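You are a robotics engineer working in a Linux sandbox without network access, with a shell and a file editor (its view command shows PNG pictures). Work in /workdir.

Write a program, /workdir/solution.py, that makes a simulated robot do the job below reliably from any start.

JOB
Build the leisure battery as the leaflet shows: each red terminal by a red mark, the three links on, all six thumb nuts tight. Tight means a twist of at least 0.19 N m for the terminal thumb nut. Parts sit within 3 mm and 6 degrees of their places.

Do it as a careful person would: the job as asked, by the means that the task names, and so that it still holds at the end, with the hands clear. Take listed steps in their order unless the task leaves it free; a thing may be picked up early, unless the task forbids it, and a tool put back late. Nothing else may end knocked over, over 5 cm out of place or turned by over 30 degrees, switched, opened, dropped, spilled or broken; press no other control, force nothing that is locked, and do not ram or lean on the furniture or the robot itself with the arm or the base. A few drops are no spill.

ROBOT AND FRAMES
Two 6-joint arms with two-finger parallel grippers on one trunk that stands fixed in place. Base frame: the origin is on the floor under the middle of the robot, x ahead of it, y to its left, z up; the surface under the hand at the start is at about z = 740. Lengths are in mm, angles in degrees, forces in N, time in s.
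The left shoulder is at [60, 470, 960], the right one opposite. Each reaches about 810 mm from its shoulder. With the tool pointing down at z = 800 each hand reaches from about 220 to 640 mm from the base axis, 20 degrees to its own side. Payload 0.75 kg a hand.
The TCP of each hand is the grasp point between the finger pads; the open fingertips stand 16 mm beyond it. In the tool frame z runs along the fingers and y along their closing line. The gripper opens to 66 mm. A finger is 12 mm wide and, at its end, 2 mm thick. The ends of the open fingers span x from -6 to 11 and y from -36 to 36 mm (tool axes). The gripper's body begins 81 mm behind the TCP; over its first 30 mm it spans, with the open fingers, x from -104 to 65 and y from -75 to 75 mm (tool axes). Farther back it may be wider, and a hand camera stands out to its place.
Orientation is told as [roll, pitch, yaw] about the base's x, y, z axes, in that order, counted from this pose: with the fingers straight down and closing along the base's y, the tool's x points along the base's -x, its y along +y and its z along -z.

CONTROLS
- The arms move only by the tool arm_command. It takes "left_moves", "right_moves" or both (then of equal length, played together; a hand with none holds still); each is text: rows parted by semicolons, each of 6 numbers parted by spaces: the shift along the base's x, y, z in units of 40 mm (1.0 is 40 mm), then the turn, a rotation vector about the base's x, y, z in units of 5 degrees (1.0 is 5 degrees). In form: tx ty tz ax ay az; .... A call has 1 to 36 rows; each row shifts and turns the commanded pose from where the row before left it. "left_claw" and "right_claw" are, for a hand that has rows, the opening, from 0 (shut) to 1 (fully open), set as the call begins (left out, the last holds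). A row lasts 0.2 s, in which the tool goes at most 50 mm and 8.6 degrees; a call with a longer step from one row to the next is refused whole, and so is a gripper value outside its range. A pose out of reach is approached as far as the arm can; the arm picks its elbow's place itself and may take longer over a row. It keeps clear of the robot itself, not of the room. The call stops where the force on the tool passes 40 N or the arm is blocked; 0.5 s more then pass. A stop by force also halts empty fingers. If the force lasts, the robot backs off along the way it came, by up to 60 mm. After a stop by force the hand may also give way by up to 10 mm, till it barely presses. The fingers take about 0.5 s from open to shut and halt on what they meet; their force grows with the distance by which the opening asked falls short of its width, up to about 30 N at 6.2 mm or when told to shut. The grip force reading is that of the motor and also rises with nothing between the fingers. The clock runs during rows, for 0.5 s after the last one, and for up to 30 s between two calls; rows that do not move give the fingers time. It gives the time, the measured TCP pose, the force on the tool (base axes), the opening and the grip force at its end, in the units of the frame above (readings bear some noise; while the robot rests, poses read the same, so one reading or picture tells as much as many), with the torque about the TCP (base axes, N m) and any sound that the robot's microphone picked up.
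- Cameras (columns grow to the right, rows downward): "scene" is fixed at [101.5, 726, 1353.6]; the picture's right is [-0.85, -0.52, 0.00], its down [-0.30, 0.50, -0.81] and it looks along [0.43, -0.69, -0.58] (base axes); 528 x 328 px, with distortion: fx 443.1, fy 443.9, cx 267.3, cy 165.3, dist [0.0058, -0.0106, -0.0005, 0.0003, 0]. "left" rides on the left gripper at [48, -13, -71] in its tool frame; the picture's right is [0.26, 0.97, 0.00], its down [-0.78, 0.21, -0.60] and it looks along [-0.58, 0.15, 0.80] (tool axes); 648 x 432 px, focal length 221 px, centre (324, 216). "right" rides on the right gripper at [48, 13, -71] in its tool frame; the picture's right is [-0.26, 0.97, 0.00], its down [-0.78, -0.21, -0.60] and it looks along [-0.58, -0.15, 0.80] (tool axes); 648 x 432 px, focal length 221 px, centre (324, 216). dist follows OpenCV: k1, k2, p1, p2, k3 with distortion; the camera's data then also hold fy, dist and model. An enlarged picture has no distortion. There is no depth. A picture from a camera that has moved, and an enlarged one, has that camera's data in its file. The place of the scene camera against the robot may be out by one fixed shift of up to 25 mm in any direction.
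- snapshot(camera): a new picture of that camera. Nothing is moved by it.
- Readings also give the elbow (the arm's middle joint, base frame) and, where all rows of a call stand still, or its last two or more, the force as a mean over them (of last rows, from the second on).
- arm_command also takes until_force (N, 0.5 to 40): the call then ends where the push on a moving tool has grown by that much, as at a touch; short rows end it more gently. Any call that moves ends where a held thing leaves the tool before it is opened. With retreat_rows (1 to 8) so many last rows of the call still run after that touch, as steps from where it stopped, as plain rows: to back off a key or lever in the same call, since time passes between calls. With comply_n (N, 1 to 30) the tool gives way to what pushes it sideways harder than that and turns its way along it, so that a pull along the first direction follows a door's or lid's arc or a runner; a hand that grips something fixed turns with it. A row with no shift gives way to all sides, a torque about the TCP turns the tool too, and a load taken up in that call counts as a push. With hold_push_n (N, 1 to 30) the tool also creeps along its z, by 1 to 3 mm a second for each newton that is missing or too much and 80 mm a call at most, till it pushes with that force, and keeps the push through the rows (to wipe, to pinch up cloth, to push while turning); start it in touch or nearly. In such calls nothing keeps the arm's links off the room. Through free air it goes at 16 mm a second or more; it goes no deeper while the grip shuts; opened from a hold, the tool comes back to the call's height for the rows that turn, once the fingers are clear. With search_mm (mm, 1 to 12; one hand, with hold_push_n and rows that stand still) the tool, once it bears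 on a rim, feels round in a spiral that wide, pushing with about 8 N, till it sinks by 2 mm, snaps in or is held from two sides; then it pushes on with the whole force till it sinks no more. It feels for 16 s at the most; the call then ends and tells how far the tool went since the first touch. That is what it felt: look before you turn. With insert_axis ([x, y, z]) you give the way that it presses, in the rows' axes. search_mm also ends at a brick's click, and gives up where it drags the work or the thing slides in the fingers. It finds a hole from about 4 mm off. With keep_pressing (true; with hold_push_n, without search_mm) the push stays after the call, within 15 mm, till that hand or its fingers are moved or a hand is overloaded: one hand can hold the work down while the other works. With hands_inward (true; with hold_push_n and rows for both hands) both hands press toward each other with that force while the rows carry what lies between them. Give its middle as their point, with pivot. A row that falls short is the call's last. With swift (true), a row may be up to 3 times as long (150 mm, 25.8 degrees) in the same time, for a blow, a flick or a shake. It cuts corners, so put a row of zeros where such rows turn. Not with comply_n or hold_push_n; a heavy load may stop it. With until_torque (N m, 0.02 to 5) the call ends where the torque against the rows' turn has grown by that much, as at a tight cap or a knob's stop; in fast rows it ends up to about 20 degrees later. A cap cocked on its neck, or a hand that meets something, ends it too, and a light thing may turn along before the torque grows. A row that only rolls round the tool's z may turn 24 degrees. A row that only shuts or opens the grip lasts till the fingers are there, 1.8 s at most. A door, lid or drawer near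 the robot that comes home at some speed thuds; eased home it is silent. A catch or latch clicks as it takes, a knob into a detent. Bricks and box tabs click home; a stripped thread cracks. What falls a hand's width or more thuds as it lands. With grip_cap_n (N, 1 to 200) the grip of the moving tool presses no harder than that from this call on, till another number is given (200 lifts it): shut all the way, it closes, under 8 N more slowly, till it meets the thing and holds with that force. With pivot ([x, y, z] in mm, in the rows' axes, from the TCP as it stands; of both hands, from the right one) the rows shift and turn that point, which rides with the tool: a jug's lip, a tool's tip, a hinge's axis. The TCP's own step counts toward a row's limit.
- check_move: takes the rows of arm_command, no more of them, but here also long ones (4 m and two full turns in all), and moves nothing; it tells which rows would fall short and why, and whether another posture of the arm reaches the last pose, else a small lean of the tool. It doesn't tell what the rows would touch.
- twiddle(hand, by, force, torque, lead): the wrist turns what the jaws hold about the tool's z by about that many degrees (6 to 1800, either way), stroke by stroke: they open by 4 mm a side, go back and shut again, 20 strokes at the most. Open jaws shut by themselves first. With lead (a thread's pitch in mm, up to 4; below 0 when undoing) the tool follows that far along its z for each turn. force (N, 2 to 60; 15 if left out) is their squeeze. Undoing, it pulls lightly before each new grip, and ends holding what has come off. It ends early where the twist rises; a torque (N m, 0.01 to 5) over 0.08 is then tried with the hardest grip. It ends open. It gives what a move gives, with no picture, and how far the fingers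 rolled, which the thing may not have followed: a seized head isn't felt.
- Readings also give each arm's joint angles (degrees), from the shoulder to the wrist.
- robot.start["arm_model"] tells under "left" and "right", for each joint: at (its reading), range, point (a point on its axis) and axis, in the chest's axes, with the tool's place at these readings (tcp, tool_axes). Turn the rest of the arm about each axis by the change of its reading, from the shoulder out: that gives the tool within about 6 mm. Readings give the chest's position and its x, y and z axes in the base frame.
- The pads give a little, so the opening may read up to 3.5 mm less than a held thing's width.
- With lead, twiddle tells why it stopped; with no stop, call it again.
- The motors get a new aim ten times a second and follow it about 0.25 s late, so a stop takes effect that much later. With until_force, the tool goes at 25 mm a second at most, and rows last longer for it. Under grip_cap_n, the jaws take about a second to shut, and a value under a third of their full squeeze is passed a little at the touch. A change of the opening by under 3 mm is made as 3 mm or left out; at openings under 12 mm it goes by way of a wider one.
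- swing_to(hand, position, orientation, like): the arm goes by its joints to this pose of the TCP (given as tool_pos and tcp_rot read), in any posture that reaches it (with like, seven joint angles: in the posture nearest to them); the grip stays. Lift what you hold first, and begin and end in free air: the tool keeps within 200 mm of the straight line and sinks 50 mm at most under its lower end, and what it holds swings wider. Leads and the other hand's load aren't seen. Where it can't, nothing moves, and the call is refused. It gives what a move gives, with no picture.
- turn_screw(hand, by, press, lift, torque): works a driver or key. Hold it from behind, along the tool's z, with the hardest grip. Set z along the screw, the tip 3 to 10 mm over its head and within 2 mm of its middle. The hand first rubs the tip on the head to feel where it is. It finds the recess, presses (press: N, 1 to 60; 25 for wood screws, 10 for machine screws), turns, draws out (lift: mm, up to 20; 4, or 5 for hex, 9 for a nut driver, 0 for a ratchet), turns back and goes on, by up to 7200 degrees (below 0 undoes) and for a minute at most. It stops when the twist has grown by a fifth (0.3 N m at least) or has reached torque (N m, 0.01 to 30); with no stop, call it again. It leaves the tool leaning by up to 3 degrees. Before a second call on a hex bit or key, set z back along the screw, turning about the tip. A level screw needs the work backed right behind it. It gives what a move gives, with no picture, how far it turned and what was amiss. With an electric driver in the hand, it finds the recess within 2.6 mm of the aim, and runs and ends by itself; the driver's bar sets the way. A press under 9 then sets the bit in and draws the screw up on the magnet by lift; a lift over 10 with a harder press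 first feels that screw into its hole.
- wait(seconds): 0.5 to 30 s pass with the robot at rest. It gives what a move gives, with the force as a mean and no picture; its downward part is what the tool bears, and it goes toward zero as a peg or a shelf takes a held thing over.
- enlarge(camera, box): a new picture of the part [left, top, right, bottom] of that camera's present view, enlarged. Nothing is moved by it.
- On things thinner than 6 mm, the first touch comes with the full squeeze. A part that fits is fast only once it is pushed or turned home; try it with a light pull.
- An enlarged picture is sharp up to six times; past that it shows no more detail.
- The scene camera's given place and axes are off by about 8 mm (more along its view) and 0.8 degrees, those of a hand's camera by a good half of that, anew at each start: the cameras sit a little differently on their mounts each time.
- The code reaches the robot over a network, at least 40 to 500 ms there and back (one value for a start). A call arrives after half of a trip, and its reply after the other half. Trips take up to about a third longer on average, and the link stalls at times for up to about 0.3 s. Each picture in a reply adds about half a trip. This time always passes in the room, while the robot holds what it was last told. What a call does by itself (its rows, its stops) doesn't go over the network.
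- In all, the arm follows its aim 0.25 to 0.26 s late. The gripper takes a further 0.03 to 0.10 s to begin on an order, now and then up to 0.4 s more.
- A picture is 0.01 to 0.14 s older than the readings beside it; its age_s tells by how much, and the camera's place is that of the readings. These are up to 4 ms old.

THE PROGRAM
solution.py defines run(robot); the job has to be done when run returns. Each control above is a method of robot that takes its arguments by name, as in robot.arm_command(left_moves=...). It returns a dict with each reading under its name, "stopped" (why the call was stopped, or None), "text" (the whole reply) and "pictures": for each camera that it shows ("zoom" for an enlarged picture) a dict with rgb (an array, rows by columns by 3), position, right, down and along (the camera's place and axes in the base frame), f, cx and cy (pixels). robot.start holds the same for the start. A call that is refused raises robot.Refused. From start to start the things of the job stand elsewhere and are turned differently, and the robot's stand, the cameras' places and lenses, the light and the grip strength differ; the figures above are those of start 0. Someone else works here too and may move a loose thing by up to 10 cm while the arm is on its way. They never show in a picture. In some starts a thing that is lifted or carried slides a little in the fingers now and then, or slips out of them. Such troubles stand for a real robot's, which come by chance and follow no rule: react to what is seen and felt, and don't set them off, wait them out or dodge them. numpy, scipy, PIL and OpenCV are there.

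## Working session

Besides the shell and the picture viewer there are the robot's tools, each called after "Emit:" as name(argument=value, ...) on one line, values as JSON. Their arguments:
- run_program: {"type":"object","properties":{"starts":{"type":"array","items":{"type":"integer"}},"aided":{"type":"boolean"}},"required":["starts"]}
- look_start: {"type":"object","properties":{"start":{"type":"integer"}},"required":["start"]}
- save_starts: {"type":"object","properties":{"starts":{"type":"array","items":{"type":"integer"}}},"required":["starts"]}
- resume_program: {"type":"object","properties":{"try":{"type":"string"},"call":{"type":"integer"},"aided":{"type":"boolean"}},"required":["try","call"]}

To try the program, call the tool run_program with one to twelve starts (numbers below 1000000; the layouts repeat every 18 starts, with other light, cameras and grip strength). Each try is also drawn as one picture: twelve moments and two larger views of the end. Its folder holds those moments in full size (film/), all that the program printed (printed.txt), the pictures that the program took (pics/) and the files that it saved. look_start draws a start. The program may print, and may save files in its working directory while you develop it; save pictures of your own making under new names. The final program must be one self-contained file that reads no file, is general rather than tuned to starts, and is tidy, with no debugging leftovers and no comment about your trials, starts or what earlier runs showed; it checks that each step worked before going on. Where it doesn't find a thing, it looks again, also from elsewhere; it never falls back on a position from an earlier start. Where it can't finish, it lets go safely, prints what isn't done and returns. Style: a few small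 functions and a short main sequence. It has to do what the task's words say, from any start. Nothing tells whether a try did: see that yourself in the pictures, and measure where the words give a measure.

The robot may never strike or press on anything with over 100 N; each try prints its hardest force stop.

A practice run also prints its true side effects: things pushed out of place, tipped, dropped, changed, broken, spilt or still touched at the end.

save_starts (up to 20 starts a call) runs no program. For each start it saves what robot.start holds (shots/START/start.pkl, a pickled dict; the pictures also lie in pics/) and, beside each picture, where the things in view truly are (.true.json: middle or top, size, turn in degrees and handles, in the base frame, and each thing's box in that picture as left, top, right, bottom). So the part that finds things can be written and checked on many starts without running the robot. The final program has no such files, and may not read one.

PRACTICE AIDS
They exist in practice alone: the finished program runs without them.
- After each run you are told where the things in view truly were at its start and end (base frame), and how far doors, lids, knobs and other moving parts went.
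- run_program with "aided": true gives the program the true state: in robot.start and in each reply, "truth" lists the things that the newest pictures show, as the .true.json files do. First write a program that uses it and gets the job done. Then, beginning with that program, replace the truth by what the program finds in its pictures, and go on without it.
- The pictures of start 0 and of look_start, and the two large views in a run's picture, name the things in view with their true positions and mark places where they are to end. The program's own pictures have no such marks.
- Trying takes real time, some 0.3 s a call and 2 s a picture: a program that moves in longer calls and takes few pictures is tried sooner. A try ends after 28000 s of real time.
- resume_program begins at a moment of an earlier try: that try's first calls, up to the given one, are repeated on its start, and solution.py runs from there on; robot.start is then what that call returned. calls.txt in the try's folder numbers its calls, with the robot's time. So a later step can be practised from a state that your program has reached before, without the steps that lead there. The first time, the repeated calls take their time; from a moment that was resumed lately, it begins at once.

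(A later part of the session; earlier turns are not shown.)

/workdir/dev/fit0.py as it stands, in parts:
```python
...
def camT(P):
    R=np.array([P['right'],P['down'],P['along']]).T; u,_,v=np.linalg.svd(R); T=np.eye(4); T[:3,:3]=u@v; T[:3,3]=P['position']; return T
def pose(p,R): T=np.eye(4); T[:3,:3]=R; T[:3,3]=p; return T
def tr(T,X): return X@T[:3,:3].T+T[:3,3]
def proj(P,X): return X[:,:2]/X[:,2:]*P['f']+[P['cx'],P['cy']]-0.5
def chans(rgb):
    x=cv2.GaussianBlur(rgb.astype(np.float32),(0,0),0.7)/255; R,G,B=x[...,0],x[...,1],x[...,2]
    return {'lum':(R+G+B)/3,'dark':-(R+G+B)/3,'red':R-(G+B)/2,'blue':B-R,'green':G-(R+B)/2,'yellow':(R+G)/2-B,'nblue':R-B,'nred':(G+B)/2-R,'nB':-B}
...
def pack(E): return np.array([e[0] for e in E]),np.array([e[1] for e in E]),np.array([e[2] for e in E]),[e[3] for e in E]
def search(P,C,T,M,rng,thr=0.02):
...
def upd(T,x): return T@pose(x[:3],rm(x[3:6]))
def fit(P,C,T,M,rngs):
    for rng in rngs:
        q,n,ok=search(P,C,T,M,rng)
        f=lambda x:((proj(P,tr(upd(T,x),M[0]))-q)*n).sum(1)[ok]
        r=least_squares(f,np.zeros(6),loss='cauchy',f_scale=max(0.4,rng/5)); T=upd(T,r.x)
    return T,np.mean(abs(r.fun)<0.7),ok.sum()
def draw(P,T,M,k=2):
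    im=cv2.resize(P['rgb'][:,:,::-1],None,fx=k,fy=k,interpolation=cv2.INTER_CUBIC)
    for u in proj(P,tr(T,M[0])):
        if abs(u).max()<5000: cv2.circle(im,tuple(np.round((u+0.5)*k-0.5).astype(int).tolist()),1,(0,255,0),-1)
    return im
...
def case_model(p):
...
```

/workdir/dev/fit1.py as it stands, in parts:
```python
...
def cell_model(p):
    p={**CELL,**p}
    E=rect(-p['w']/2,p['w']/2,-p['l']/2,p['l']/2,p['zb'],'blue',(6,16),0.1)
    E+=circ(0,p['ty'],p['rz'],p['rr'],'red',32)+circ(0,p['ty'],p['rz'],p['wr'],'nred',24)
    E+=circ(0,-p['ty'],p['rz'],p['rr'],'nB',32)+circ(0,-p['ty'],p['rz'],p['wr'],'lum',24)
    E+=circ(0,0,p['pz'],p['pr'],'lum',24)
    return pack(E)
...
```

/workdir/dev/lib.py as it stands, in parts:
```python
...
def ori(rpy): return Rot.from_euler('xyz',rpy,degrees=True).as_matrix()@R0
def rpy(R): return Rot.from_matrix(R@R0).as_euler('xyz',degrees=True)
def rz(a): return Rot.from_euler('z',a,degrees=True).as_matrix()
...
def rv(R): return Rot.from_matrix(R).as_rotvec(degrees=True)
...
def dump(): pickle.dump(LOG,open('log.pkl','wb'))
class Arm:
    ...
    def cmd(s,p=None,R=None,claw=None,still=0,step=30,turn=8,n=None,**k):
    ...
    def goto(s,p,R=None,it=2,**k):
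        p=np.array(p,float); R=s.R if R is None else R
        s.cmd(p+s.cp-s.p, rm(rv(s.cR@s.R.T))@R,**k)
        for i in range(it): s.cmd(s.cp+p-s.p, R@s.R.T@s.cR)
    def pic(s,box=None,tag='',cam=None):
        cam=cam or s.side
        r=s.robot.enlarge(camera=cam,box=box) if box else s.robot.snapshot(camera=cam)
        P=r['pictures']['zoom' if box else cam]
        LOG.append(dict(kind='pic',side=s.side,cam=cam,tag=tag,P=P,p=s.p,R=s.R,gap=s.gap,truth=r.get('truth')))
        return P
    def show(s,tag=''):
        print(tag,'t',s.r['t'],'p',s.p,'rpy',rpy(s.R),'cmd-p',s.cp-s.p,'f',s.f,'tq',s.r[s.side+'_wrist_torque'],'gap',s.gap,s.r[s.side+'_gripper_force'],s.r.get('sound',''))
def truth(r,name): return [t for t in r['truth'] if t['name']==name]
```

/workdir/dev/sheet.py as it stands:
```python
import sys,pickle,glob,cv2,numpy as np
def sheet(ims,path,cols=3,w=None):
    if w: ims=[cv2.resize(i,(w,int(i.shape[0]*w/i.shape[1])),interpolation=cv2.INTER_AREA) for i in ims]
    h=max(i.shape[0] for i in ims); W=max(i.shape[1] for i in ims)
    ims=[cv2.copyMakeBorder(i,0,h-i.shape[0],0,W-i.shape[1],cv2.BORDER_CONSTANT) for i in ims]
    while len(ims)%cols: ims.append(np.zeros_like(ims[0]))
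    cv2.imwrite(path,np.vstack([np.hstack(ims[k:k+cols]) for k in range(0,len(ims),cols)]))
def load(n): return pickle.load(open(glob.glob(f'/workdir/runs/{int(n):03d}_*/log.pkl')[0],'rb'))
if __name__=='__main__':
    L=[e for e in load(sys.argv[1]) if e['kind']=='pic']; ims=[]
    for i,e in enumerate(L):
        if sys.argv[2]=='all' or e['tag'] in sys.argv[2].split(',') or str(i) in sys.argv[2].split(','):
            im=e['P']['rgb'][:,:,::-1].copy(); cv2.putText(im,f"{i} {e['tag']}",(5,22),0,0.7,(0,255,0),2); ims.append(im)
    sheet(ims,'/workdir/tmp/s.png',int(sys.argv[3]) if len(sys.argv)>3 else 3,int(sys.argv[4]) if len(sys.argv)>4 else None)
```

View /workdir/tmp/s.png

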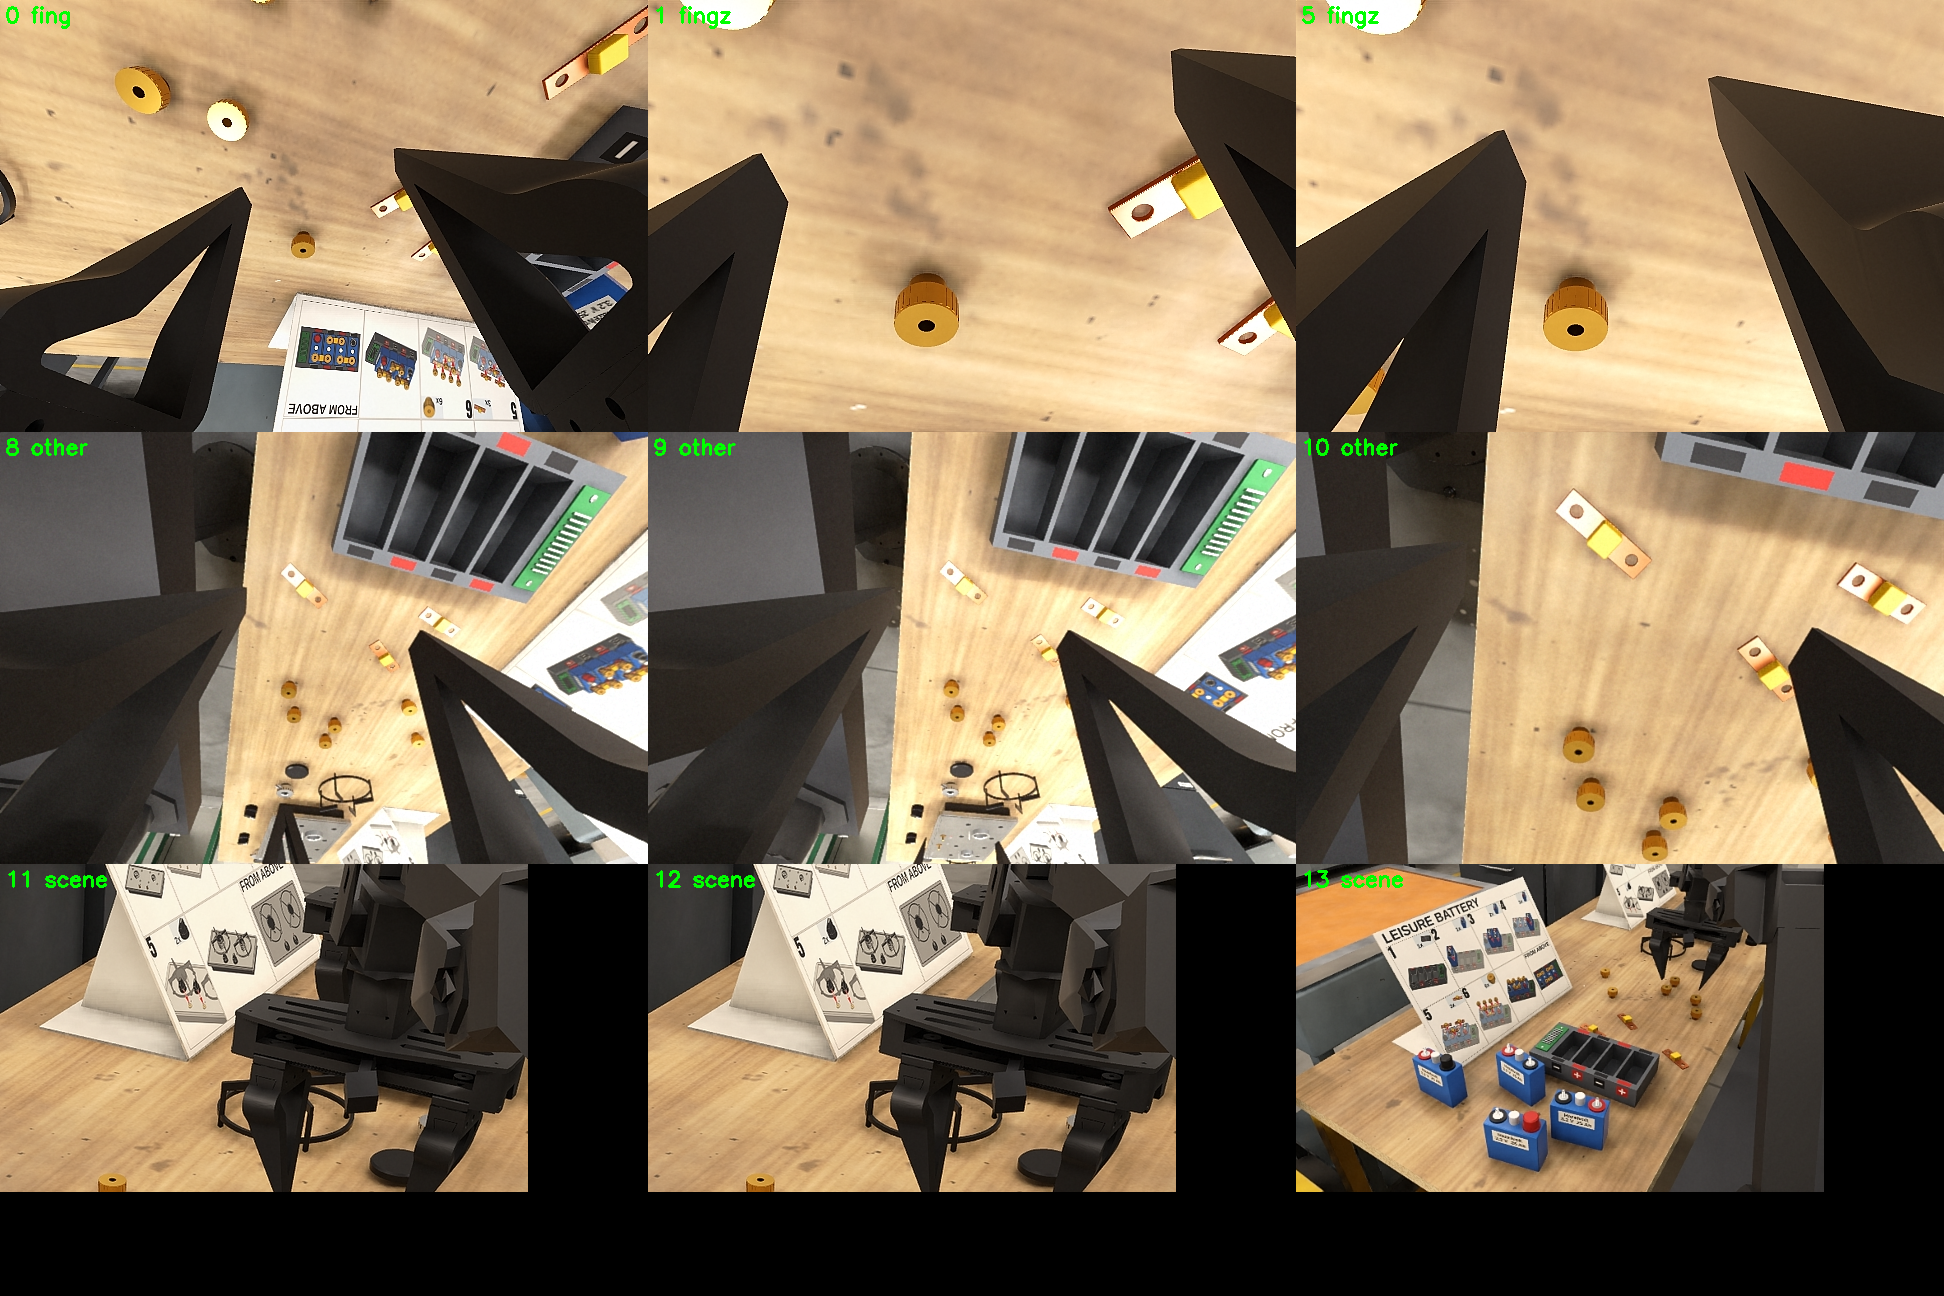

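```bash
cd /workdir; cat > dev/fit2.py <<'EOF'
from fit0 import *
for n in (5,6):
    for side in ('left','right'):
        A=np.array([np.linalg.inv(pose(e['p'],e['R']))@camT(e['P']) for e in load(n) if e['kind']=='pic' and e['cam']==side])
        print(n,side,A[:,:3,3].mean(0),A[:,:3,3].std(0),np.round(A[:,:3,:3].mean(0),5).T.tolist())
# corners picked roughly in the enlarged pictures of run 6, triangulated over the openings
L=[e for e in load(6) if e['kind']=='pic']
def ray(P,u): return np.array([(u[0]+.5-P['cx'])/P['f'],(u[1]+.5-P['cy'])/P['f'],1])
for i in (1,3,5,7):
    P=L[i]['P']; g=cv2.GaussianBlur(P['rgb'].max(2),(0,0),0.8); m=(g<120).astype(np.uint8)
    m=cv2.morphologyEx(m,cv2.MORPH_OPEN,np.ones((3,3)))
    cs,_=cv2.findContours(m,cv2.RETR_EXTERNAL,cv2.CHAIN_APPROX_NONE)
    for c in cs:
        if cv2.contourArea(c)>5000: print(i,L[i]['gap'],cv2.approxPolyDP(c,1.5,True)[:,0].tolist())
print(L[1]['P']['f'],L[1]['P']['cx'],L[1]['P']['cy'])
EOF
cd dev; python3 fit2.py
```

```text
5 left [ 47.46 -12.97 -71.1 ] [0.68 0.32 0.19] [[0.25711, 0.96638, -6e-05], [-0.77517, 0.2062, -0.59715], [-0.57707, 0.15358, 0.80213]]
5 right [ 47.62  13.97 -70.47] [0.29 0.37 0.18] [[-0.25464, 0.96703, -0.00105], [-0.77584, -0.20495, -0.59672], [-0.57727, -0.15113, 0.80245]]
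6 left [ 43.95 -17.26 -70.85] [2.6  3.62 0.1 ] [[0.21946, 0.97526, -0.00244], [-0.78113, 0.1743, -0.59915], [-0.58392, 0.13337, 0.80063]]
6 right [ 46.61  13.24 -70.43] [0.12 0.04 0.05] [[-0.25568, 0.96676, -0.00087], [-0.77537, -0.2056, -0.5971], [-0.57743, -0.15199, 0.80217]]
1 66.0 [[113, 154], [105, 155], [0, 210], [0, 333], [19, 315], [23, 314], [0, 354], [0, 431], [90, 431], [139, 201]]
1 66.0 [[523, 51], [527, 112], [546, 148], [547, 155], [514, 175], [513, 178], [549, 158], [552, 159], [622, 291], [623, 297], [611, 306], [609, 310], [613, 309], [623, 300], [626, 300], [647, 337], [647, 57], [543, 49]]
3 50.0 [[158, 143], [149, 144], [0, 226], [0, 388], [59, 324], [66, 319], [50, 346], [7, 431], [142, 430], [182, 198], [182, 190]]
3 50.0 [[470, 64], [469, 73], [475, 123], [502, 185], [464, 208], [463, 211], [502, 188], [506, 190], [614, 431], [647, 431], [647, 82], [482, 62]]
5 33.0 [[208, 131], [201, 131], [0, 247], [0, 431], [35, 431], [106, 338], [107, 341], [63, 431], [199, 431], [229, 188], [228, 177]]
5 33.0 [[413, 78], [424, 140], [533, 431], [647, 431], [647, 117], [420, 76]]
7 16.0 [[259, 118], [249, 119], [0, 275], [0, 431], [116, 431], [124, 418], [125, 421], [120, 431], [260, 431], [269, 291], [272, 286], [296, 288], [296, 283], [289, 274], [272, 271], [277, 168]]
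7 16.0 [[358, 92], [371, 149], [456, 431], [647, 431], [647, 165], [630, 162], [616, 155], [594, 152], [583, 148], [581, 144], [572, 145], [373, 91], [363, 90]]
596.3 334.8 232.2
```

```bash
cd /workdir; cat > dev/fit2.py <<'EOF'
from fit0 import *
def mount(side):
    s=1 if side=='right' else -1
    a=np.array([-0.5770,-0.1525*s,0.8023]); a/=np.linalg.norm(a); r=np.array([-0.2555*s,0.9668,0.]); r-=a*(a@r); r/=np.linalg.norm(r)
    return pose([48,13*s,-71],np.array([r,np.cross(a,r),a]).T)
FING=dict(xa=6,xc=-6,z=16,t=1.6,ox=11,oy=12,ix=-9,iy=0,y0=0)
def line(a,b,nrm,n,m0=0.1,m1=0.9):
    a,b=np.array(a,float),np.array(b,float); d=(b-a)/np.linalg.norm(b-a)
    return [(a+(b-a)*t,d,nrm,'dark') for t in np.linspace(m0,m1,n)]
def fing_model(p,gap):
    p={**FING,**p}; E=[]
    for s in (1,-1):
        g=gap/2+p['y0']; A=(p['xa'],s*g,p['z']); B=(p['xa'],s*(g+p['t']),p['z']); C=(p['xc'],s*g,p['z'])
        E+=line(A,C,(0,s*0.7,-0.7),8,0.15,0.85)+line(B,(p['ox'],s*(g+p['oy']),-10),(-1,0,0),14,0.08,1)+line(C,(p['ix'],s*(g+p['iy']),-10),(0,s,0),14,0.08,1)
        E+=line(A,B,(0,0,-1),2,0.4,0.6)
    return pack(E)
if __name__=='__main__':
    L=[e for e in load(6) if e['kind']=='pic']
    P=L[1]['P']
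    def ray(u): return mount('right')[:3,:3]@np.array([(u[0]+.5-P['cx'])/P['f'],(u[1]+.5-P['cy'])/P['f'],1])
    o=mount('right')[:3,3]
    def tri(us,s):
        A=[];b=[]
        for u,g in zip(us,(66,50,33,16)):
            d=ray(u); d/=np.linalg.norm(d); Q=np.eye(3)-np.outer(d,d); A.append(Q); b.append(Q@(o-[0,s*g/2,0]))
        return np.linalg.lstsq(np.vstack(A),np.concatenate(b),rcond=None)[0]
    print('A-',tri([(113,154),(158,143),(208,131),(259,118)],-1),'B-',tri([(106,155),(150,144),(201,131),(250,119)],-1),'C-',tri([(139,201),(182,192),(229,181),(277,168)],-1))
    print('A+',tri([(523,51),(470,64),(413,78),(358,92)],1),'C+',tri([(527,112),(475,123),(424,137),(371,149)],1))
    sets=[('right',[(e['P'],e['gap']) for e in L[:8]]),('left',[(e['P'],e['gap']) for e in [e for e in load(5) if e['kind']=='pic'][:8]])]
    for i in range(1,18):
        s=pickle.load(open(f'/workdir/shots/{i}/start.pkl','rb'))
        for side in('left','right'): sets.append((side,[(s['pictures'][side],66)]))
    Cs=[[chans(P['rgb']) for P,g in V] for _,V in sets]
    Ts=[]
    for (side,V),C in zip(sets,Cs):
        best=None; M=fing_model({},66); P=V[0][0]; T0=np.linalg.inv(mount(side))
        sc=[]
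        for d in np.mgrid[-9:10:1.5,-9:10:1.5,-9:10:3].reshape(3,-1).T:
            T=pose(d,np.eye(3))@T0; u=proj(P,tr(T,M[0]+M[2]*0.9)); v=proj(P,tr(T,M[0]-M[2]*0.9))
            f=lambda u:np.log(0.05+map_coordinates(C[0]['lum'],[u[:,1],u[:,0]],order=1))
            sc.append((np.clip(f(v)-f(u),-0.5,0.7).sum(),T))
        Ts.append(max(sc,key=lambda x:x[0])[1])
    keys=['xa','xc','t','ox','oy','ix','iy','y0']; v=np.array([FING[k] for k in keys],float)
    for rng in (5,3,2,2):
        p=dict(zip(keys,v))
        obs=[[search(P,c,T,fing_model(p,g),rng*P['f']/221*0.8) for (P,g),c in zip(V,C)] for (_,V),C,T in zip(sets,Cs,Ts)]
        def f(x):
            p=dict(zip(keys,x[:len(v)])); X={g:fing_model(p,g)[0] for g in (66,50,33,16)}; out=[]
            for i,((side,V),T,O) in enumerate(zip(sets,Ts,obs)):
                T=upd(T,x[len(v)+6*i:len(v)+6*i+6])
                for (P,g),(q,n,ok) in zip(V,O): out.append(((proj(P,tr(T,X[g]))-q)*n).sum(1)[ok])
                D=T@mount(side); out.append(np.r_[D[:3,3]/3,rv(D[:3,:3])/0.3]*0.15)
            return np.concatenate(out)
        r=least_squares(f,np.r_[v,np.zeros(6*len(sets))],loss='cauchy',f_scale=0.4,max_nfev=12)
        Ts=[upd(T,r.x[len(v)+6*i:len(v)+6*i+6]) for i,T in enumerate(Ts)]; v=r.x[:len(v)]
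        print(dict(zip(keys,np.round(v,2).tolist())),np.median(abs(r.fun)))
    D=np.array([np.r_[np.linalg.inv(T)[:3,3]-mount(s)[:3,3],rv((T@mount(s))[:3,:3])] for (s,_),T in zip(sets,Ts)]); print(D[:12],D.mean(0),D.std(0))
    p=dict(zip(keys,v))
    sheet([draw(sets[i][1][j][0],Ts[i],fing_model(p,sets[i][1][j][1]),1 if j else 2)[(0 if j else 250):(432 if j else 682),(0 if j else 324):(648 if j else 972)] for i,j in((0,1),(0,7),(1,1),(1,7),(2,0),(5,0))],'/workdir/tmp/s.png',3)
EOF
cd dev; time python3 fit2.py
```

```text
A- [11.13 -0.89 14.07] B- [11.1  -2.35 14.59] C- [ 1.43 -1.1  14.49]
A+ [10.92 -1.   15.25] C+ [ 0.88 -1.21 15.17]
{'xa': 5.76, 'xc': -4.2, 't': 1.68, 'ox': 10.92, 'oy': 13.2, 'ix': -12.15, 'iy': 1.99, 'y0': -0.31} 0.16335081334377588
{'xa': 5.56, 'xc': -4.39, 't': 1.65, 'ox': 10.72, 'oy': 13.26, 'ix': -13.36, 'iy': 2.43, 'y0': -0.09} 0.13000069391233776
{'xa': 7.08, 'xc': -2.85, 't': 1.66, 'ox': 12.22, 'oy': 13.27, 'ix': -11.99, 'iy': 2.49, 'y0': -0.06} 0.12266813881485514
{'xa': 8.97, 'xc': -0.98, 't': 1.64, 'ox': 14.11, 'oy': 13.22, 'ix': -10.12, 'iy': 2.49, 'y0': -0.06} 0.11538036662238843
[[-1.84  0.67  0.86  0.01 -0.33 -0.14]
 [-4.46 -1.54 13.65 -0.03  0.19  0.06]
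 [ 0.4  -1.73  3.21 -0.39 -0.18  0.32]
 [ 1.6   0.42 -0.51 -0.08 -0.4  -0.52]
 [-1.09  2.24  1.77 -0.34 -0.2  -0.13]
 [ 2.02 -2.97 -4.55 -0.22 -0.05 -0.12]
 [-2.22  2.35  5.11 -0.31  0.05 -0.28]
 [ 6.22  0.01  3.61  0.05  0.04 -0.21]
 [ 5.18 -1.1   0.97  0.22 -0.48  0.3 ]
 [ 1.91  5.26 -4.37 -0.04  0.35 -0.36]
 [-2.39  3.28  0.76 -0.12 -0.13  0.51]
 [-2.95  1.81  2.13 -0.32  0.37 -0.48]] [-0.12  0.28  1.55 -0.05 -0.07  0.02] [3.37 2.5  4.42 0.29 0.28 0.29]
real	1m3.038s
user	1m11.260s
sys	0m0.871s
```

View /workdir/tmp/s.png

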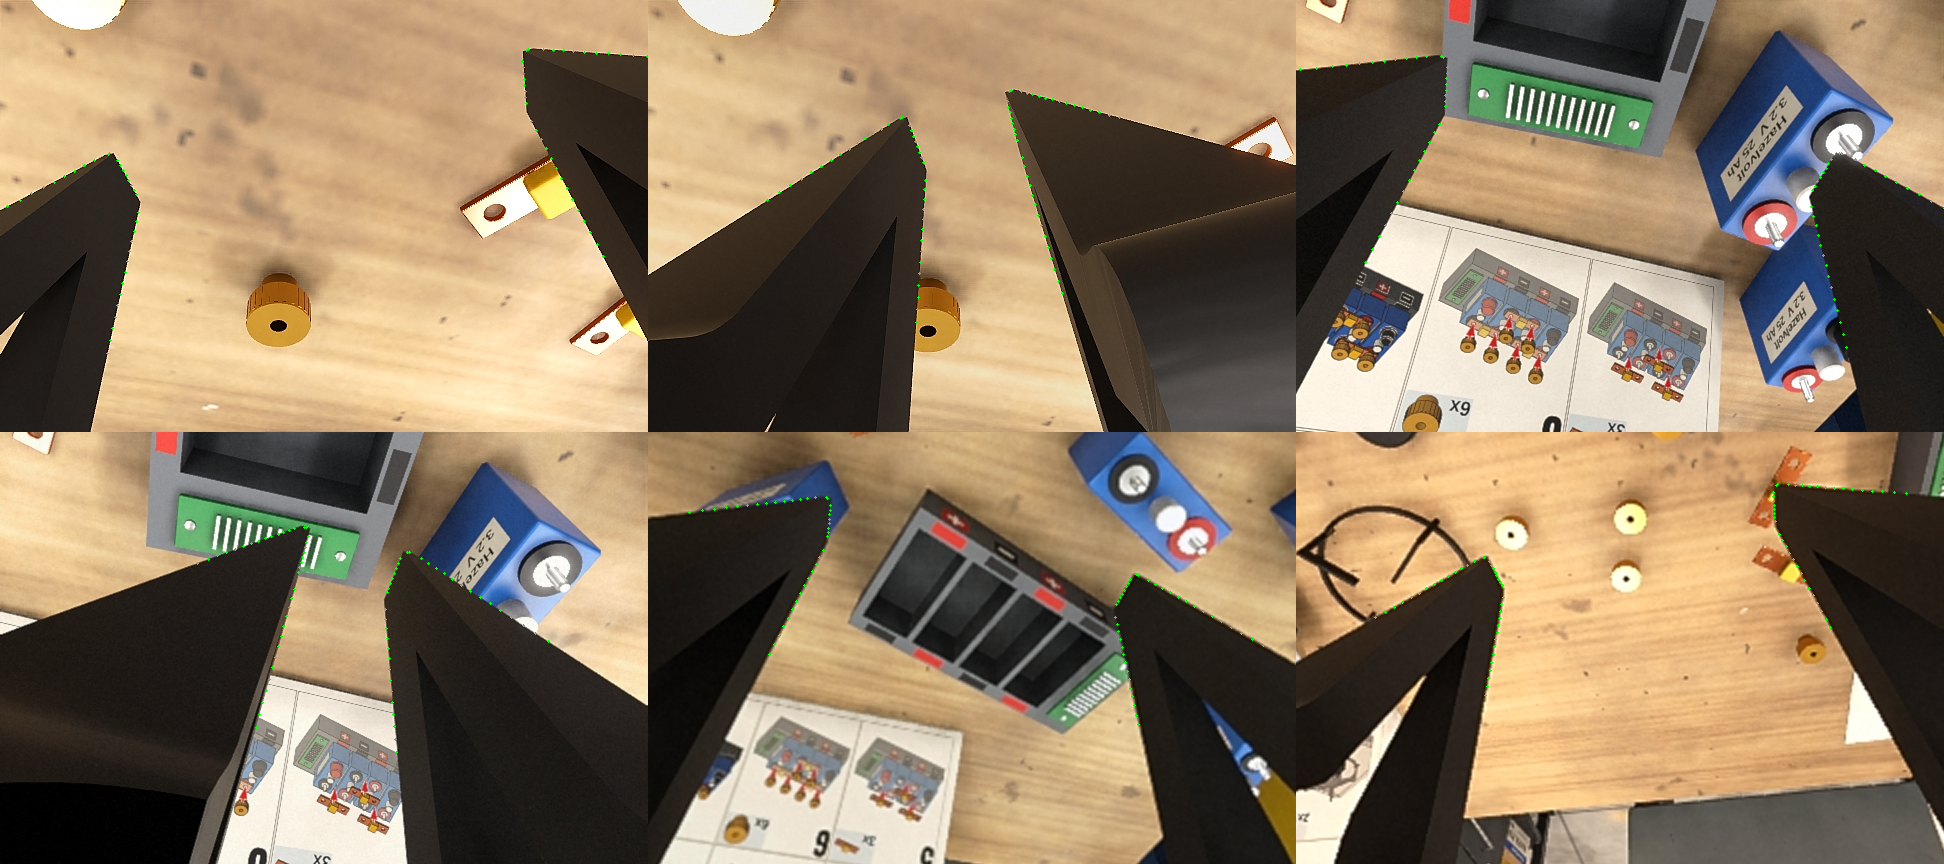

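```bash
cd /workdir; cat > dev/vis.py <<'EOF'
from fit0 import *
def mount(side):
    s=1 if side=='right' else -1
    a=np.array([-0.5772,-0.1525*s,0.8023]); a/=np.linalg.norm(a); r=np.array([-0.2555*s,0.9668,0.]); r-=a*(a@r); r/=np.linalg.norm(r)
    return pose([47.5,13*s,-70.8],np.array([r,np.cross(a,r),a]).T)
from fit2 import fing_model
FP=dict(xa=8.5,xc=-1.45,t=1.64,ox=13.65,oy=13.22,ix=-10.6,iy=2.49,y0=-0.06)
def calibrate(side,P,gap=66):
    M=fing_model(FP,gap); C=chans(P['rgb']); T0=np.linalg.inv(mount(side)); sc=[]
    lg=np.log(0.05+C['lum'])
    for d in np.mgrid[-12:13:1.5,-9:10:1.5,-18:19:3].reshape(3,-1).T:
        T=pose(d,np.eye(3))@T0; u=proj(P,tr(T,M[0]+M[2]*0.9)); v=proj(P,tr(T,M[0]-M[2]*0.9))
        f=lambda u:map_coordinates(lg,[u[:,1],u[:,0]],order=1)
        sc.append((np.clip(f(v)-f(u),-0.5,0.7).sum(),T))
    T=max(sc,key=lambda x:x[0])[1]
    for rng in (5,3,2,2):
        q,n,ok=search(P,C,T,M,rng*P['f']/221*0.8)
        def f(x):
            U=upd(T,x); return np.r_[((proj(P,tr(U,M[0]))-q)*n).sum(1)[ok],rv((U@mount(side))[:3,:3])/0.3*0.15]
        T=upd(T,least_squares(f,np.zeros(6),loss='cauchy',f_scale=0.4).x)
    return np.linalg.inv(T)
CP=dict(x0=-87,bw=41.2,bl=91.2,mw=26,m0=48,m1=57,W=118,xb=114,g0=81,g1=109,gy=45,gz=3)
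CASEM=case_model(CP)
from fit1 import cell_model
CELLM=cell_model(dict(w=39.8,l=89.8,zb=-1.5,ty=28,rr=14,wr=8,pr=8,pz=15))
def multi(P,T0,M,span=12,rngs=(14,10,6,3,2)):
    C=chans(P['rgb']); best=None
    for dx in (0,-span,span):
        for dy in (0,-span,span):
            r=fit(P,C,T0@pose([dx,dy,0],np.eye(3)),M,rngs)
            if best is None or r[1]*r[2]>best[1]*best[2]: best=r
    return best
class Hand(Arm):
    def __init__(s,robot,side):
        super().__init__(robot,side); s.cam=mount(side); s.D=np.eye(4)
    def cal(s):
        s.cam=calibrate(s.side,s.pic([200,120,448,285],tag='cal'),s.gap); print(s.side,'mount',s.cam[:3,3]-mount(s.side)[:3,3])
    def rd(s,P): return camT(P)@np.linalg.inv(mount(s.side))
    def true(s): return s.D@pose(s.p,s.R)
    def locate(s,W,M,box=None,span=12,tag='loc'):
        """measure the true tool pose against a thing whose pose W is known"""
        P=s.pic(box,tag=tag); T0=np.linalg.inv(s.D@s.rd(P)@s.cam)@W
        T,q,n=multi(P,T0,M,span) if span else fit(P,chans(P['rgb']),T0,M,[8,5,3,2])
        Tt=W@np.linalg.inv(T)@np.linalg.inv(s.cam); Rd=s.rd(P); s.D=Tt@np.linalg.inv(Rd)
        s.p,s.R=Rd[:3,3],Rd[:3,:3]
        print('  locate q %.2f n %d'%(q,n),'true',Tt[:3,3],rpy(Tt[:3,:3]),'err',Tt[:3,3]-Rd[:3,3],rv(s.D[:3,:3]))
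        return Tt
    def to(s,p,R,it=1,**k):
        T=np.linalg.inv(s.D)@pose(p,R); s.goto(T[:3,3],T[:3,:3],it=it,**k)
EOF
cat > solution.py <<'EOF'
import sys; sys.path.insert(0,'/workdir/dev')
from vis import *
def run(robot):
    Rr=Hand(robot,'right'); L=Hand(robot,'left')
    Rr.cmd([330,-330,1000])
    L.goto([300,100,960],ori([0,0,0]),it=0,still=2); L.cal()
    W=pose([424,105,780],rz(2))
    g=tr(W,np.array([[-18,0,0.]]))[0]
    L.to(g+[0,0,110],ori([0,0,92]),still=1); L.locate(W,CASEM)
    L.to(g+[0,0,40],ori([0,0,92]),claw=0.35,still=1); L.locate(W,CASEM,span=0)
    L.to(g+[0,0,-8],ori([0,0,92]),still=1); L.show('down'); L.pic(tag='x')
    L.cmd(claw=0,still=5); L.show('shut'); L.pic(tag='x')
    for i in range(8):
        L.cmd(L.cp+[0,0,6],still=2); L.show('lift'); print(truth(L.r,'cell case'))
    L.pic(tag='x'); L.pic(tag='x',cam='scene')
    L.cmd(L.cp+[-70,-10,0],still=2); L.show('carry')
    L.cmd(L.cp+[0,0,-50],still=2,step=10); L.show('down')
    L.cmd(claw=0.4,still=4); L.cmd(L.cp+[0,0,120]); L.pic(tag='x')
    W=pose([425,356,820],rz(103))
    L.to([425,356,900],ori([0,0,13]),claw=0.6,still=1); L.locate(W,CELLM)
    L.to([425,356,860],ori([0,0,13]),still=1); L.locate(W,CELLM,span=0)
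    L.to([427,356,839],ori([0,0,13]),still=1); L.show('down'); L.pic(tag='x')
    L.cmd(claw=0,still=5); L.show('shut'); L.pic(tag='x')
    for i in range(8):
        L.cmd(L.cp+[0,0,6],still=2); L.show('lift'); print(truth(L.r,'plus end cell'))
    L.pic(tag='x'); L.pic(tag='x',cam='scene')
    L.cmd(L.cp+[0,60,0],still=2); L.show('carry')
    L.cmd(L.cp+[0,0,-50],still=2,step=10); L.show('down')
    L.cmd(claw=0.6,still=4); L.cmd(L.cp+[0,0,120]); L.pic(tag='x')
    dump()
EOF
```

```text
(no output)
```

Emit:
run_program(starts=[0], aided=true)

```text
start 0: the program ran to its end; ended at 55 s after 55 calls; force stops 0; side effects: none; picture: runs/007_start0/film.png
truly, at the start (base frame, mm): cell case middle [424.0, 105.0, 764.0], turned 2.0 degrees; minus end cell middle [633.0, 313.0, 791.0], turned -92.0 degrees; link cell middle [510.0, 229.0, 789.0], turned -100.0 degrees; link cell middle [361.0, 268.0, 789.0], turned 104.0 degrees; plus end cell middle [425.0, 356.0, 791.0], turned 103.0 degrees; copper cell link middle [296.0, -15.0, 746.0], turned 151.0 degrees; copper cell link middle [490.0, -12.0, 746.0], turned 165.0 degrees; copper cell link middle [441.0, -88.0, 746.0], turned -35.0 degrees; terminal thumb nut middle [332.0, -243.0, 751.0], turned 55.0 degrees; terminal thumb nut middle [311.0, -185.0, 751.0], turned -89.0 degrees; terminal thumb nut middle [408.0, -305.0, 751.0], turned -25.0 degrees; terminal thumb nut middle [522.0, -170.0, 751.0], turned -161.0 degrees; terminal thumb nut middle [586.0, -253.0, 751.0], turned 169.0 degrees; terminal thumb nut middle [411.0, -253.0, 751.0], turned 124.0 degrees; large burner lid middle [380.0, -440.0, 747.0], turned -90.0 degrees; pan support middle [515.0, -490.0, 764.0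], turned -95.0 degrees
truly, at the end (base frame, mm): cell case middle [356.0, 97.0, 764.0], turned 3.0 degrees; minus end cell middle [633.0, 313.0, 791.0], turned -92.0 degrees; link cell middle [510.0, 229.0, 789.0], turned -100.0 degrees; link cell middle [361.0, 268.0, 789.0], turned 104.0 degrees; plus end cell middle [426.0, 411.0, 791.0], turned 103.0 degrees; copper cell link middle [296.0, -15.0, 746.0], turned 151.0 degrees; copper cell link middle [490.0, -12.0, 746.0], turned 165.0 degrees; copper cell link middle [441.0, -88.0, 746.0], turned -35.0 degrees; terminal thumb nut middle [332.0, -243.0, 751.0], turned 55.0 degrees; terminal thumb nut middle [311.0, -185.0, 751.0], turned -89.0 degrees; terminal thumb nut middle [408.0, -305.0, 751.0], turned -25.0 degrees; terminal thumb nut middle [522.0, -170.0, 751.0], turned -161.0 degrees; terminal thumb nut middle [586.0, -253.0, 751.0], turned 169.0 degrees; terminal thumb nut middle [411.0, -253.0, 751.0], turned 124.0 degrees; large burner lid middle [380.0, -440.0, 747.0], turned -90.0 degrees; small burner crown middle [366.0, -527.0, 750.0], turned -130.0 degrees
. ] cmd-p [ 5.95 -1.91  3.76] f [-1.4 -0.4 -6.3] tq [-0.04, -0.15, -0.02] gap 15.5 30.1 
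[{'name': 'plus end cell', 'centre': [424.0, 355.0, 791.0], 'size': [40.0, 90.0, 102.0], 'yaw': 103.0, 'tilt': 1, 'foot_top_z': [740.0, 843.0]}]
lift t 41.9 p [424.3 352.9 841.2] rpy [-1.2 -1.2 12. ] cmd-p [ 8.55 -2.81  9.06] f [ 0.2  0.4 -8.3] tq [-0.05, -0.13, 0.0] gap 15.5 30.3 
[{'name': 'plus end cell', 'centre': [420.0, 356.0, 792.0], 'size': [40.0, 90.0, 102.0], 'yaw': 103.0, 'tilt': 1, 'foot_top_z': [740.0, 844.0]}]
lift t 43.1 p [423.4 352.9 844.1] rpy [-0.9 -0.6 12. ] cmd-p [ 9.45 -2.81 12.16] f [ 1.7 -0.7 -9.2] tq [-0.03, -0.17, -0.01] gap 15.5 30.3 
[{'name': 'plus end cell', 'centre': [419.0, 356.0, 795.0], 'size': [40.0, 90.0, 102.0], 'yaw': 103.0, 'tilt': 2, 'foot_top_z': [742.0, 847.0]}]
lift t 44.2 p [423.5 352.8 851.1] rpy [-0.9 -0.5 12. ] cmd-p [ 9.35 -2.71 11.16] f [ 1.5 -0.8 -9.5] tq [-0.02, -0.2, -0.04] gap 15.5 30.1 
[{'name': 'plus end cell', 'centre': [419.0, 356.0, 802.0], 'size': [40.0, 90.0, 102.0], 'yaw': 103.0, 'tilt': 2, 'foot_top_z': [749.0, 854.0]}]
lift t 45.4 p [424.4 352.6 856.7] rpy [-0.9 -0.6 12. ] cmd-p [ 8.45 -2.51 11.56] f [ 0.5 -1.  -9.9] tq [-0.04, -0.15, -0.03] gap 15.5 30.1 
[{'name': 'plus end cell', 'centre': [420.0, 356.0, 807.0], 'size': [40.0, 90.0, 102.0], 'yaw': 103.0, 'tilt': 2, 'foot_top_z': [755.0, 860.0]}]
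lift t 46.5 p [425.6 352.  862.4] rpy [-0.9 -0.6 12. ] cmd-p [ 7.25 -1.91 11.86] f [ 1.2 -0.5 -9.7] tq [-0.03, -0.15, -0.01] gap 15.5 30.3 
[{'name': 'plus end cell', 'centre': [421.0, 356.0, 813.0], 'size': [40.0, 90.0, 102.0], 'yaw': 103.0, 'tilt': 2, 'foot_top_z': [761.0, 865.0]}]
lift t 47.7 p [425.2 352.1 868.6] rpy [-0.9 -0.5 12. ] cmd-p [ 7.65 -2.01 11.66] f [ 1.6  0.2 -9.1] tq [-0.01, -0.18, -0.02] gap 15.5 30.2 
[{'name': 'plus end cell', 'centre': [421.0, 356.0, 819.0], 'size': [40.0, 90.0, 102.0], 'yaw': 103.0, 'tilt': 2, 'foot_top_z': [767.0, 872.0]}]
lift t 48.8 p [424.7 352.2 872.9] rpy [-0.9 -0.5 12. ] cmd-p [ 8.15 -2.11 13.36] f [ 1.9 -0.4 -9.9] tq [-0.03, -0.15, -0.01] gap 15.5 30.1 
[{'name': 'plus end cell', 'centre': [421.0, 356.0, 823.0], 'size': [40.0, 90.0, 102.0], 'yaw': 103.0, 'tilt': 2, 'foot_top_z': [771.0, 876.0]}]
carry t 50.3 p [427.4 411.  878.6] rpy [-1.4 -0.8 12.2] cmd-p [ 5.45 -0.91  7.66] f [ 6.8 -0.2 -8.7] tq [0.04, 0.1, -0.05] gap 15.5 30.4 
down t 52.3 p [429.8 410.4 840.2] rpy [-2.1 -2.4 12. ] cmd-p [ 3.05 -0.31 -3.94] f [0.5 0.7 0.3] tq [-0.01, 0.18, -0.07] gap 15.5 30.1
```

```bash
cd /workdir; cut -c1-220 runs/007*/printed.txt; python3 dev/sheet.py 7 x 4 480
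```

```text
left mount [-4.35 -1.83 13.59]
  locate q 0.96 n 283 true [410.94 112.59 877.71] [ 0.89 -3.62 93.53] err [ 3.39  8.14 -5.91] [2.72 0.65 1.08]
  locate q 0.95 n 209 true [404.7  101.97 817.62] [ 0.47 -0.23 91.64] err [ 3.02  8.41 -6.4 ] [2.72 0.82 0.75]
down t 11.8 p [403.8  94.1 777.5] rpy [-0.8  3.  91. ] cmd-p [ 2.7  -0.54 -2.2 ] f [ 2.1 -1.6  1.5] tq [0.14, 0.07, -0.02] gap 23.4 0.0 
shut t 13.8 p [403.1  94.  777.3] rpy [-0.7  2.9 91.1] cmd-p [ 3.4  -0.44 -2.  ] f [-0.6  0.4  3.2] tq [-0.01, -0.03, 0.0] gap 4.3 29.8 
lift t 15.0 p [402.   95.3 777.3] rpy [-0.4  2.6 91.1] cmd-p [ 4.5  -1.74  4.  ] f [-0.7  0.7 -1.5] tq [-0.24, -0.19, -0.05] gap 4.3 30.2 
[{'name': 'cell case', 'centre': [423.0, 106.0, 765.0], 'size': [228.0, 118.0, 49.0], 'yaw': 2.0, 'tilt': 0, 'foot_top_z': [740.0, 789.0]}]
lift t 16.2 p [401.1  96.7 777.6] rpy [-0.   2.1 91. ] cmd-p [ 5.4  -3.14  9.7 ] f [ 1.4 -2.2 -3.8] tq [-0.29, -0.17, -0.05] gap 4.3 30.5 
[{'name': 'cell case', 'centre': [422.0, 107.0, 765.0], 'size': [228.0, 118.0, 49.0], 'yaw': 2.0, 'tilt': 0, 'foot_top_z': [740.0, 789.0]}]
lift t 17.3 p [399.7  98.7 778.2] rpy [ 0.3  1.6 91. ] cmd-p [ 6.8  -5.14 15.1 ] f [ 0.8 -1.3 -6.1] tq [-0.26, -0.17, -0.06] gap 4.3 30.7 
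[{'name': 'cell case', 'centre': [421.0, 109.0, 765.0], 'size': [228.0, 118.0, 49.0], 'yaw': 2.0, 'tilt': 0, 'foot_top_z': [740.0, 790.0]}]
lift t 18.5 p [398.3 100.3 781.1] rpy [ 0.8  1.1 91. ] cmd-p [ 8.2  -6.74 18.2 ] f [ 1.1 -1.7 -7.3] tq [-0.21, -0.05, -0.05] gap 4.3 30.0 
[{'name': 'cell case', 'centre': [419.0, 111.0, 768.0], 'size': [228.0, 118.0, 49.0], 'yaw': 2.0, 'tilt': 2, 'foot_top_z': [740.0, 795.0]}]
lift t 19.6 p [397.2 101.4 783.5] rpy [ 1.2  0.6 91.4] cmd-p [ 9.3  -7.84 21.8 ] f [ 1.7 -2.2 -8.2] tq [-0.16, 0.09, -0.02] gap 4.3 30.2 
[{'name': 'cell case', 'centre': [418.0, 112.0, 770.0], 'size': [228.0, 118.0, 49.0], 'yaw': 3.0, 'tilt': 3, 'foot_top_z': [739.0, 800.0]}]
lift t 20.8 p [397.4 101.  788.8] rpy [ 1.2  0.6 91.4] cmd-p [ 9.1  -7.44 22.5 ] f [ 0.9 -0.5 -8.7] tq [-0.12, 0.11, -0.02] gap 4.3 29.8 
[{'name': 'cell case', 'centre': [418.0, 112.0, 775.0], 'size': [228.0, 118.0, 49.0], 'yaw': 3.0, 'tilt': 3, 'foot_top_z': [744.0, 806.0]}]
lift t 21.9 p [397.8 100.8 794.9] rpy [ 1.2  0.6 91.4] cmd-p [ 8.7  -7.24 22.4 ] f [ 0.4 -0.1 -9.2] tq [-0.09, 0.09, -0.01] gap 4.3 29.5 
[{'name': 'cell case', 'centre': [419.0, 112.0, 781.0], 'size': [228.0, 118.0, 49.0], 'yaw': 3.0, 'tilt': 3, 'foot_top_z': [750.0, 812.0]}]
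lift t 23.1 p [398.  100.9 799.9] rpy [ 1.2  0.6 91.5] cmd-p [ 8.5  -7.34 23.4 ] f [ 1.2 -0.8 -9. ] tq [-0.14, 0.09, 0.04] gap 4.3 30.1 
[{'name': 'cell case', 'centre': [419.0, 112.0, 786.0], 'size': [228.0, 118.0, 49.0], 'yaw': 3.0, 'tilt': 3, 'foot_top_z': [755.0, 817.0]}]
carry t 24.8 p [331.3  89.6 807.7] rpy [ 0.6  0.9 91.5] cmd-p [ 5.2  -6.04 15.6 ] f [ 4.  -5.1 -7.8] tq [0.03, 0.24, 0.01] gap 4.3 29.9 
down t 26.7 p [333.9  85.3 777.2] rpy [-0.7  2.6 91.7] cmd-p [ 2.6  -1.74 -3.9 ] f [-2.5  2.6  8.2] tq [0.15, 0.18, 0.07] gap 4.3 29.8 
  locate q 0.77 n 159 true [423.81 352.46 895.8 ] [-0.07  1.94 13.18] err [ 0.71  2.63 -1.33] [2.49 2.56 1.2 ]
  locate q 0.77 n 141 true [423.06 356.6  857.3 ] [-0.5   0.54 12.92] err [ 0.48  3.3  -1.21] [1.58 2.62 1.02]
down t 37.5 p [427.8 351.6 840.6] rpy [-1.8 -2.2 11.9] cmd-p [ 5.05 -1.51 -2.34] f [-3.   1.3  0.2] tq [-0.02, 0.12, 0.0] gap 39.4 0.0 
shut t 39.6 p [428.5 351.5 840.6] rpy [-1.8 -2.4 11.9] cmd-p [ 4.35 -1.41 -2.34] f [-2.6  1.6  2.9] tq [-0.01, 0.17, -0.01] gap 15.5 29.6 
lift t 40.8 p [426.9 352.  840.5] rpy [-1.6 -2.  12. ] cmd-p [ 5.95 -1.91  3.76] f [-1.4 -0.4 -6.3] tq [-0.04, -0.15, -0.02] gap 15.5 30.1 
[{'name': 'plus end cell', 'centre': [424.0, 355.0, 791.0], 'size': [40.0, 90.0, 102.0], 'yaw': 103.0, 'tilt': 1, 'foot_top_z': [740.0, 843.0]}]
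lift t 41.9 p [424.3 352.9 841.2] rpy [-1.2 -1.2 12. ] cmd-p [ 8.55 -2.81  9.06] f [ 0.2  0.4 -8.3] tq [-0.05, -0.13, 0.0] gap 15.5 30.3 
[{'name': 'plus end cell', 'centre': [420.0, 356.0, 792.0], 'size': [40.0, 90.0, 102.0], 'yaw': 103.0, 'tilt': 1, 'foot_top_z': [740.0, 844.0]}]
lift t 43.1 p [423.4 352.9 844.1] rpy [-0.9 -0.6 12. ] cmd-p [ 9.45 -2.81 12.16] f [ 1.7 -0.7 -9.2] tq [-0.03, -0.17, -0.01] gap 15.5 30.3 
[{'name': 'plus end cell', 'centre': [419.0, 356.0, 795.0], 'size': [40.0, 90.0, 102.0], 'yaw': 103.0, 'tilt': 2, 'foot_top_z': [742.0, 847.0]}]
lift t 44.2 p [423.5 352.8 851.1] rpy [-0.9 -0.5 12. ] cmd-p [ 9.35 -2.71 11.16] f [ 1.5 -0.8 -9.5] tq [-0.02, -0.2, -0.04] gap 15.5 30.1 
[{'name': 'plus end cell', 'centre': [419.0, 356.0, 802.0], 'size': [40.0, 90.0, 102.0], 'yaw': 103.0, 'tilt': 2, 'foot_top_z': [749.0, 854.0]}]
lift t 45.4 p [424.4 352.6 856.7] rpy [-0.9 -0.6 12. ] cmd-p [ 8.45 -2.51 11.56] f [ 0.5 -1.  -9.9] tq [-0.04, -0.15, -0.03] gap 15.5 30.1 
[{'name': 'plus end cell', 'centre': [420.0, 356.0, 807.0], 'size': [40.0, 90.0, 102.0], 'yaw': 103.0, 'tilt': 2, 'foot_top_z': [755.0, 860.0]}]
lift t 46.5 p [425.6 352.  862.4] rpy [-0.9 -0.6 12. ] cmd-p [ 7.25 -1.91 11.86] f [ 1.2 -0.5 -9.7] tq [-0.03, -0.15, -0.01] gap 15.5 30.3 
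[{'name': 'plus end cell', 'centre': [421.0, 356.0, 813.0], 'size': [40.0, 90.0, 102.0], 'yaw': 103.0, 'tilt': 2, 'foot_top_z': [761.0, 865.0]}]
lift t 47.7 p [425.2 352.1 868.6] rpy [-0.9 -0.5 12. ] cmd-p [ 7.65 -2.01 11.66] f [ 1.6  0.2 -9.1] tq [-0.01, -0.18, -0.02] gap 15.5 30.2 
[{'name': 'plus end cell', 'centre': [421.0, 356.0, 819.0], 'size': [40.0, 90.0, 102.0], 'yaw': 103.0, 'tilt': 2, 'foot_top_z': [767.0, 872.0]}]
lift t 48.8 p [424.7 352.2 872.9] rpy [-0.9 -0.5 12. ] cmd-p [ 8.15 -2.11 13.36] f [ 1.9 -0.4 -9.9] tq [-0.03, -0.15, -0.01] gap 15.5 30.1 
[{'name': 'plus end cell', 'centre': [421.0, 356.0, 823.0], 'size': [40.0, 90.0, 102.0], 'yaw': 103.0, 'tilt': 2, 'foot_top_z': [771.0, 876.0]}]
carry t 50.3 p [427.4 411.  878.6] rpy [-1.4 -0.8 12.2] cmd-p [ 5.45 -0.91  7.66] f [ 6.8 -0.2 -8.7] tq [0.04, 0.1, -0.05] gap 15.5 30.4 
down t 52.3 p [429.8 410.4 840.2] rpy [-2.1 -2.4 12. ] cmd-p [ 3.05 -0.31 -3.94] f [0.5 0.7 0.3] tq [-0.01, 0.18, -0.07] gap 15.5 30.1 
```

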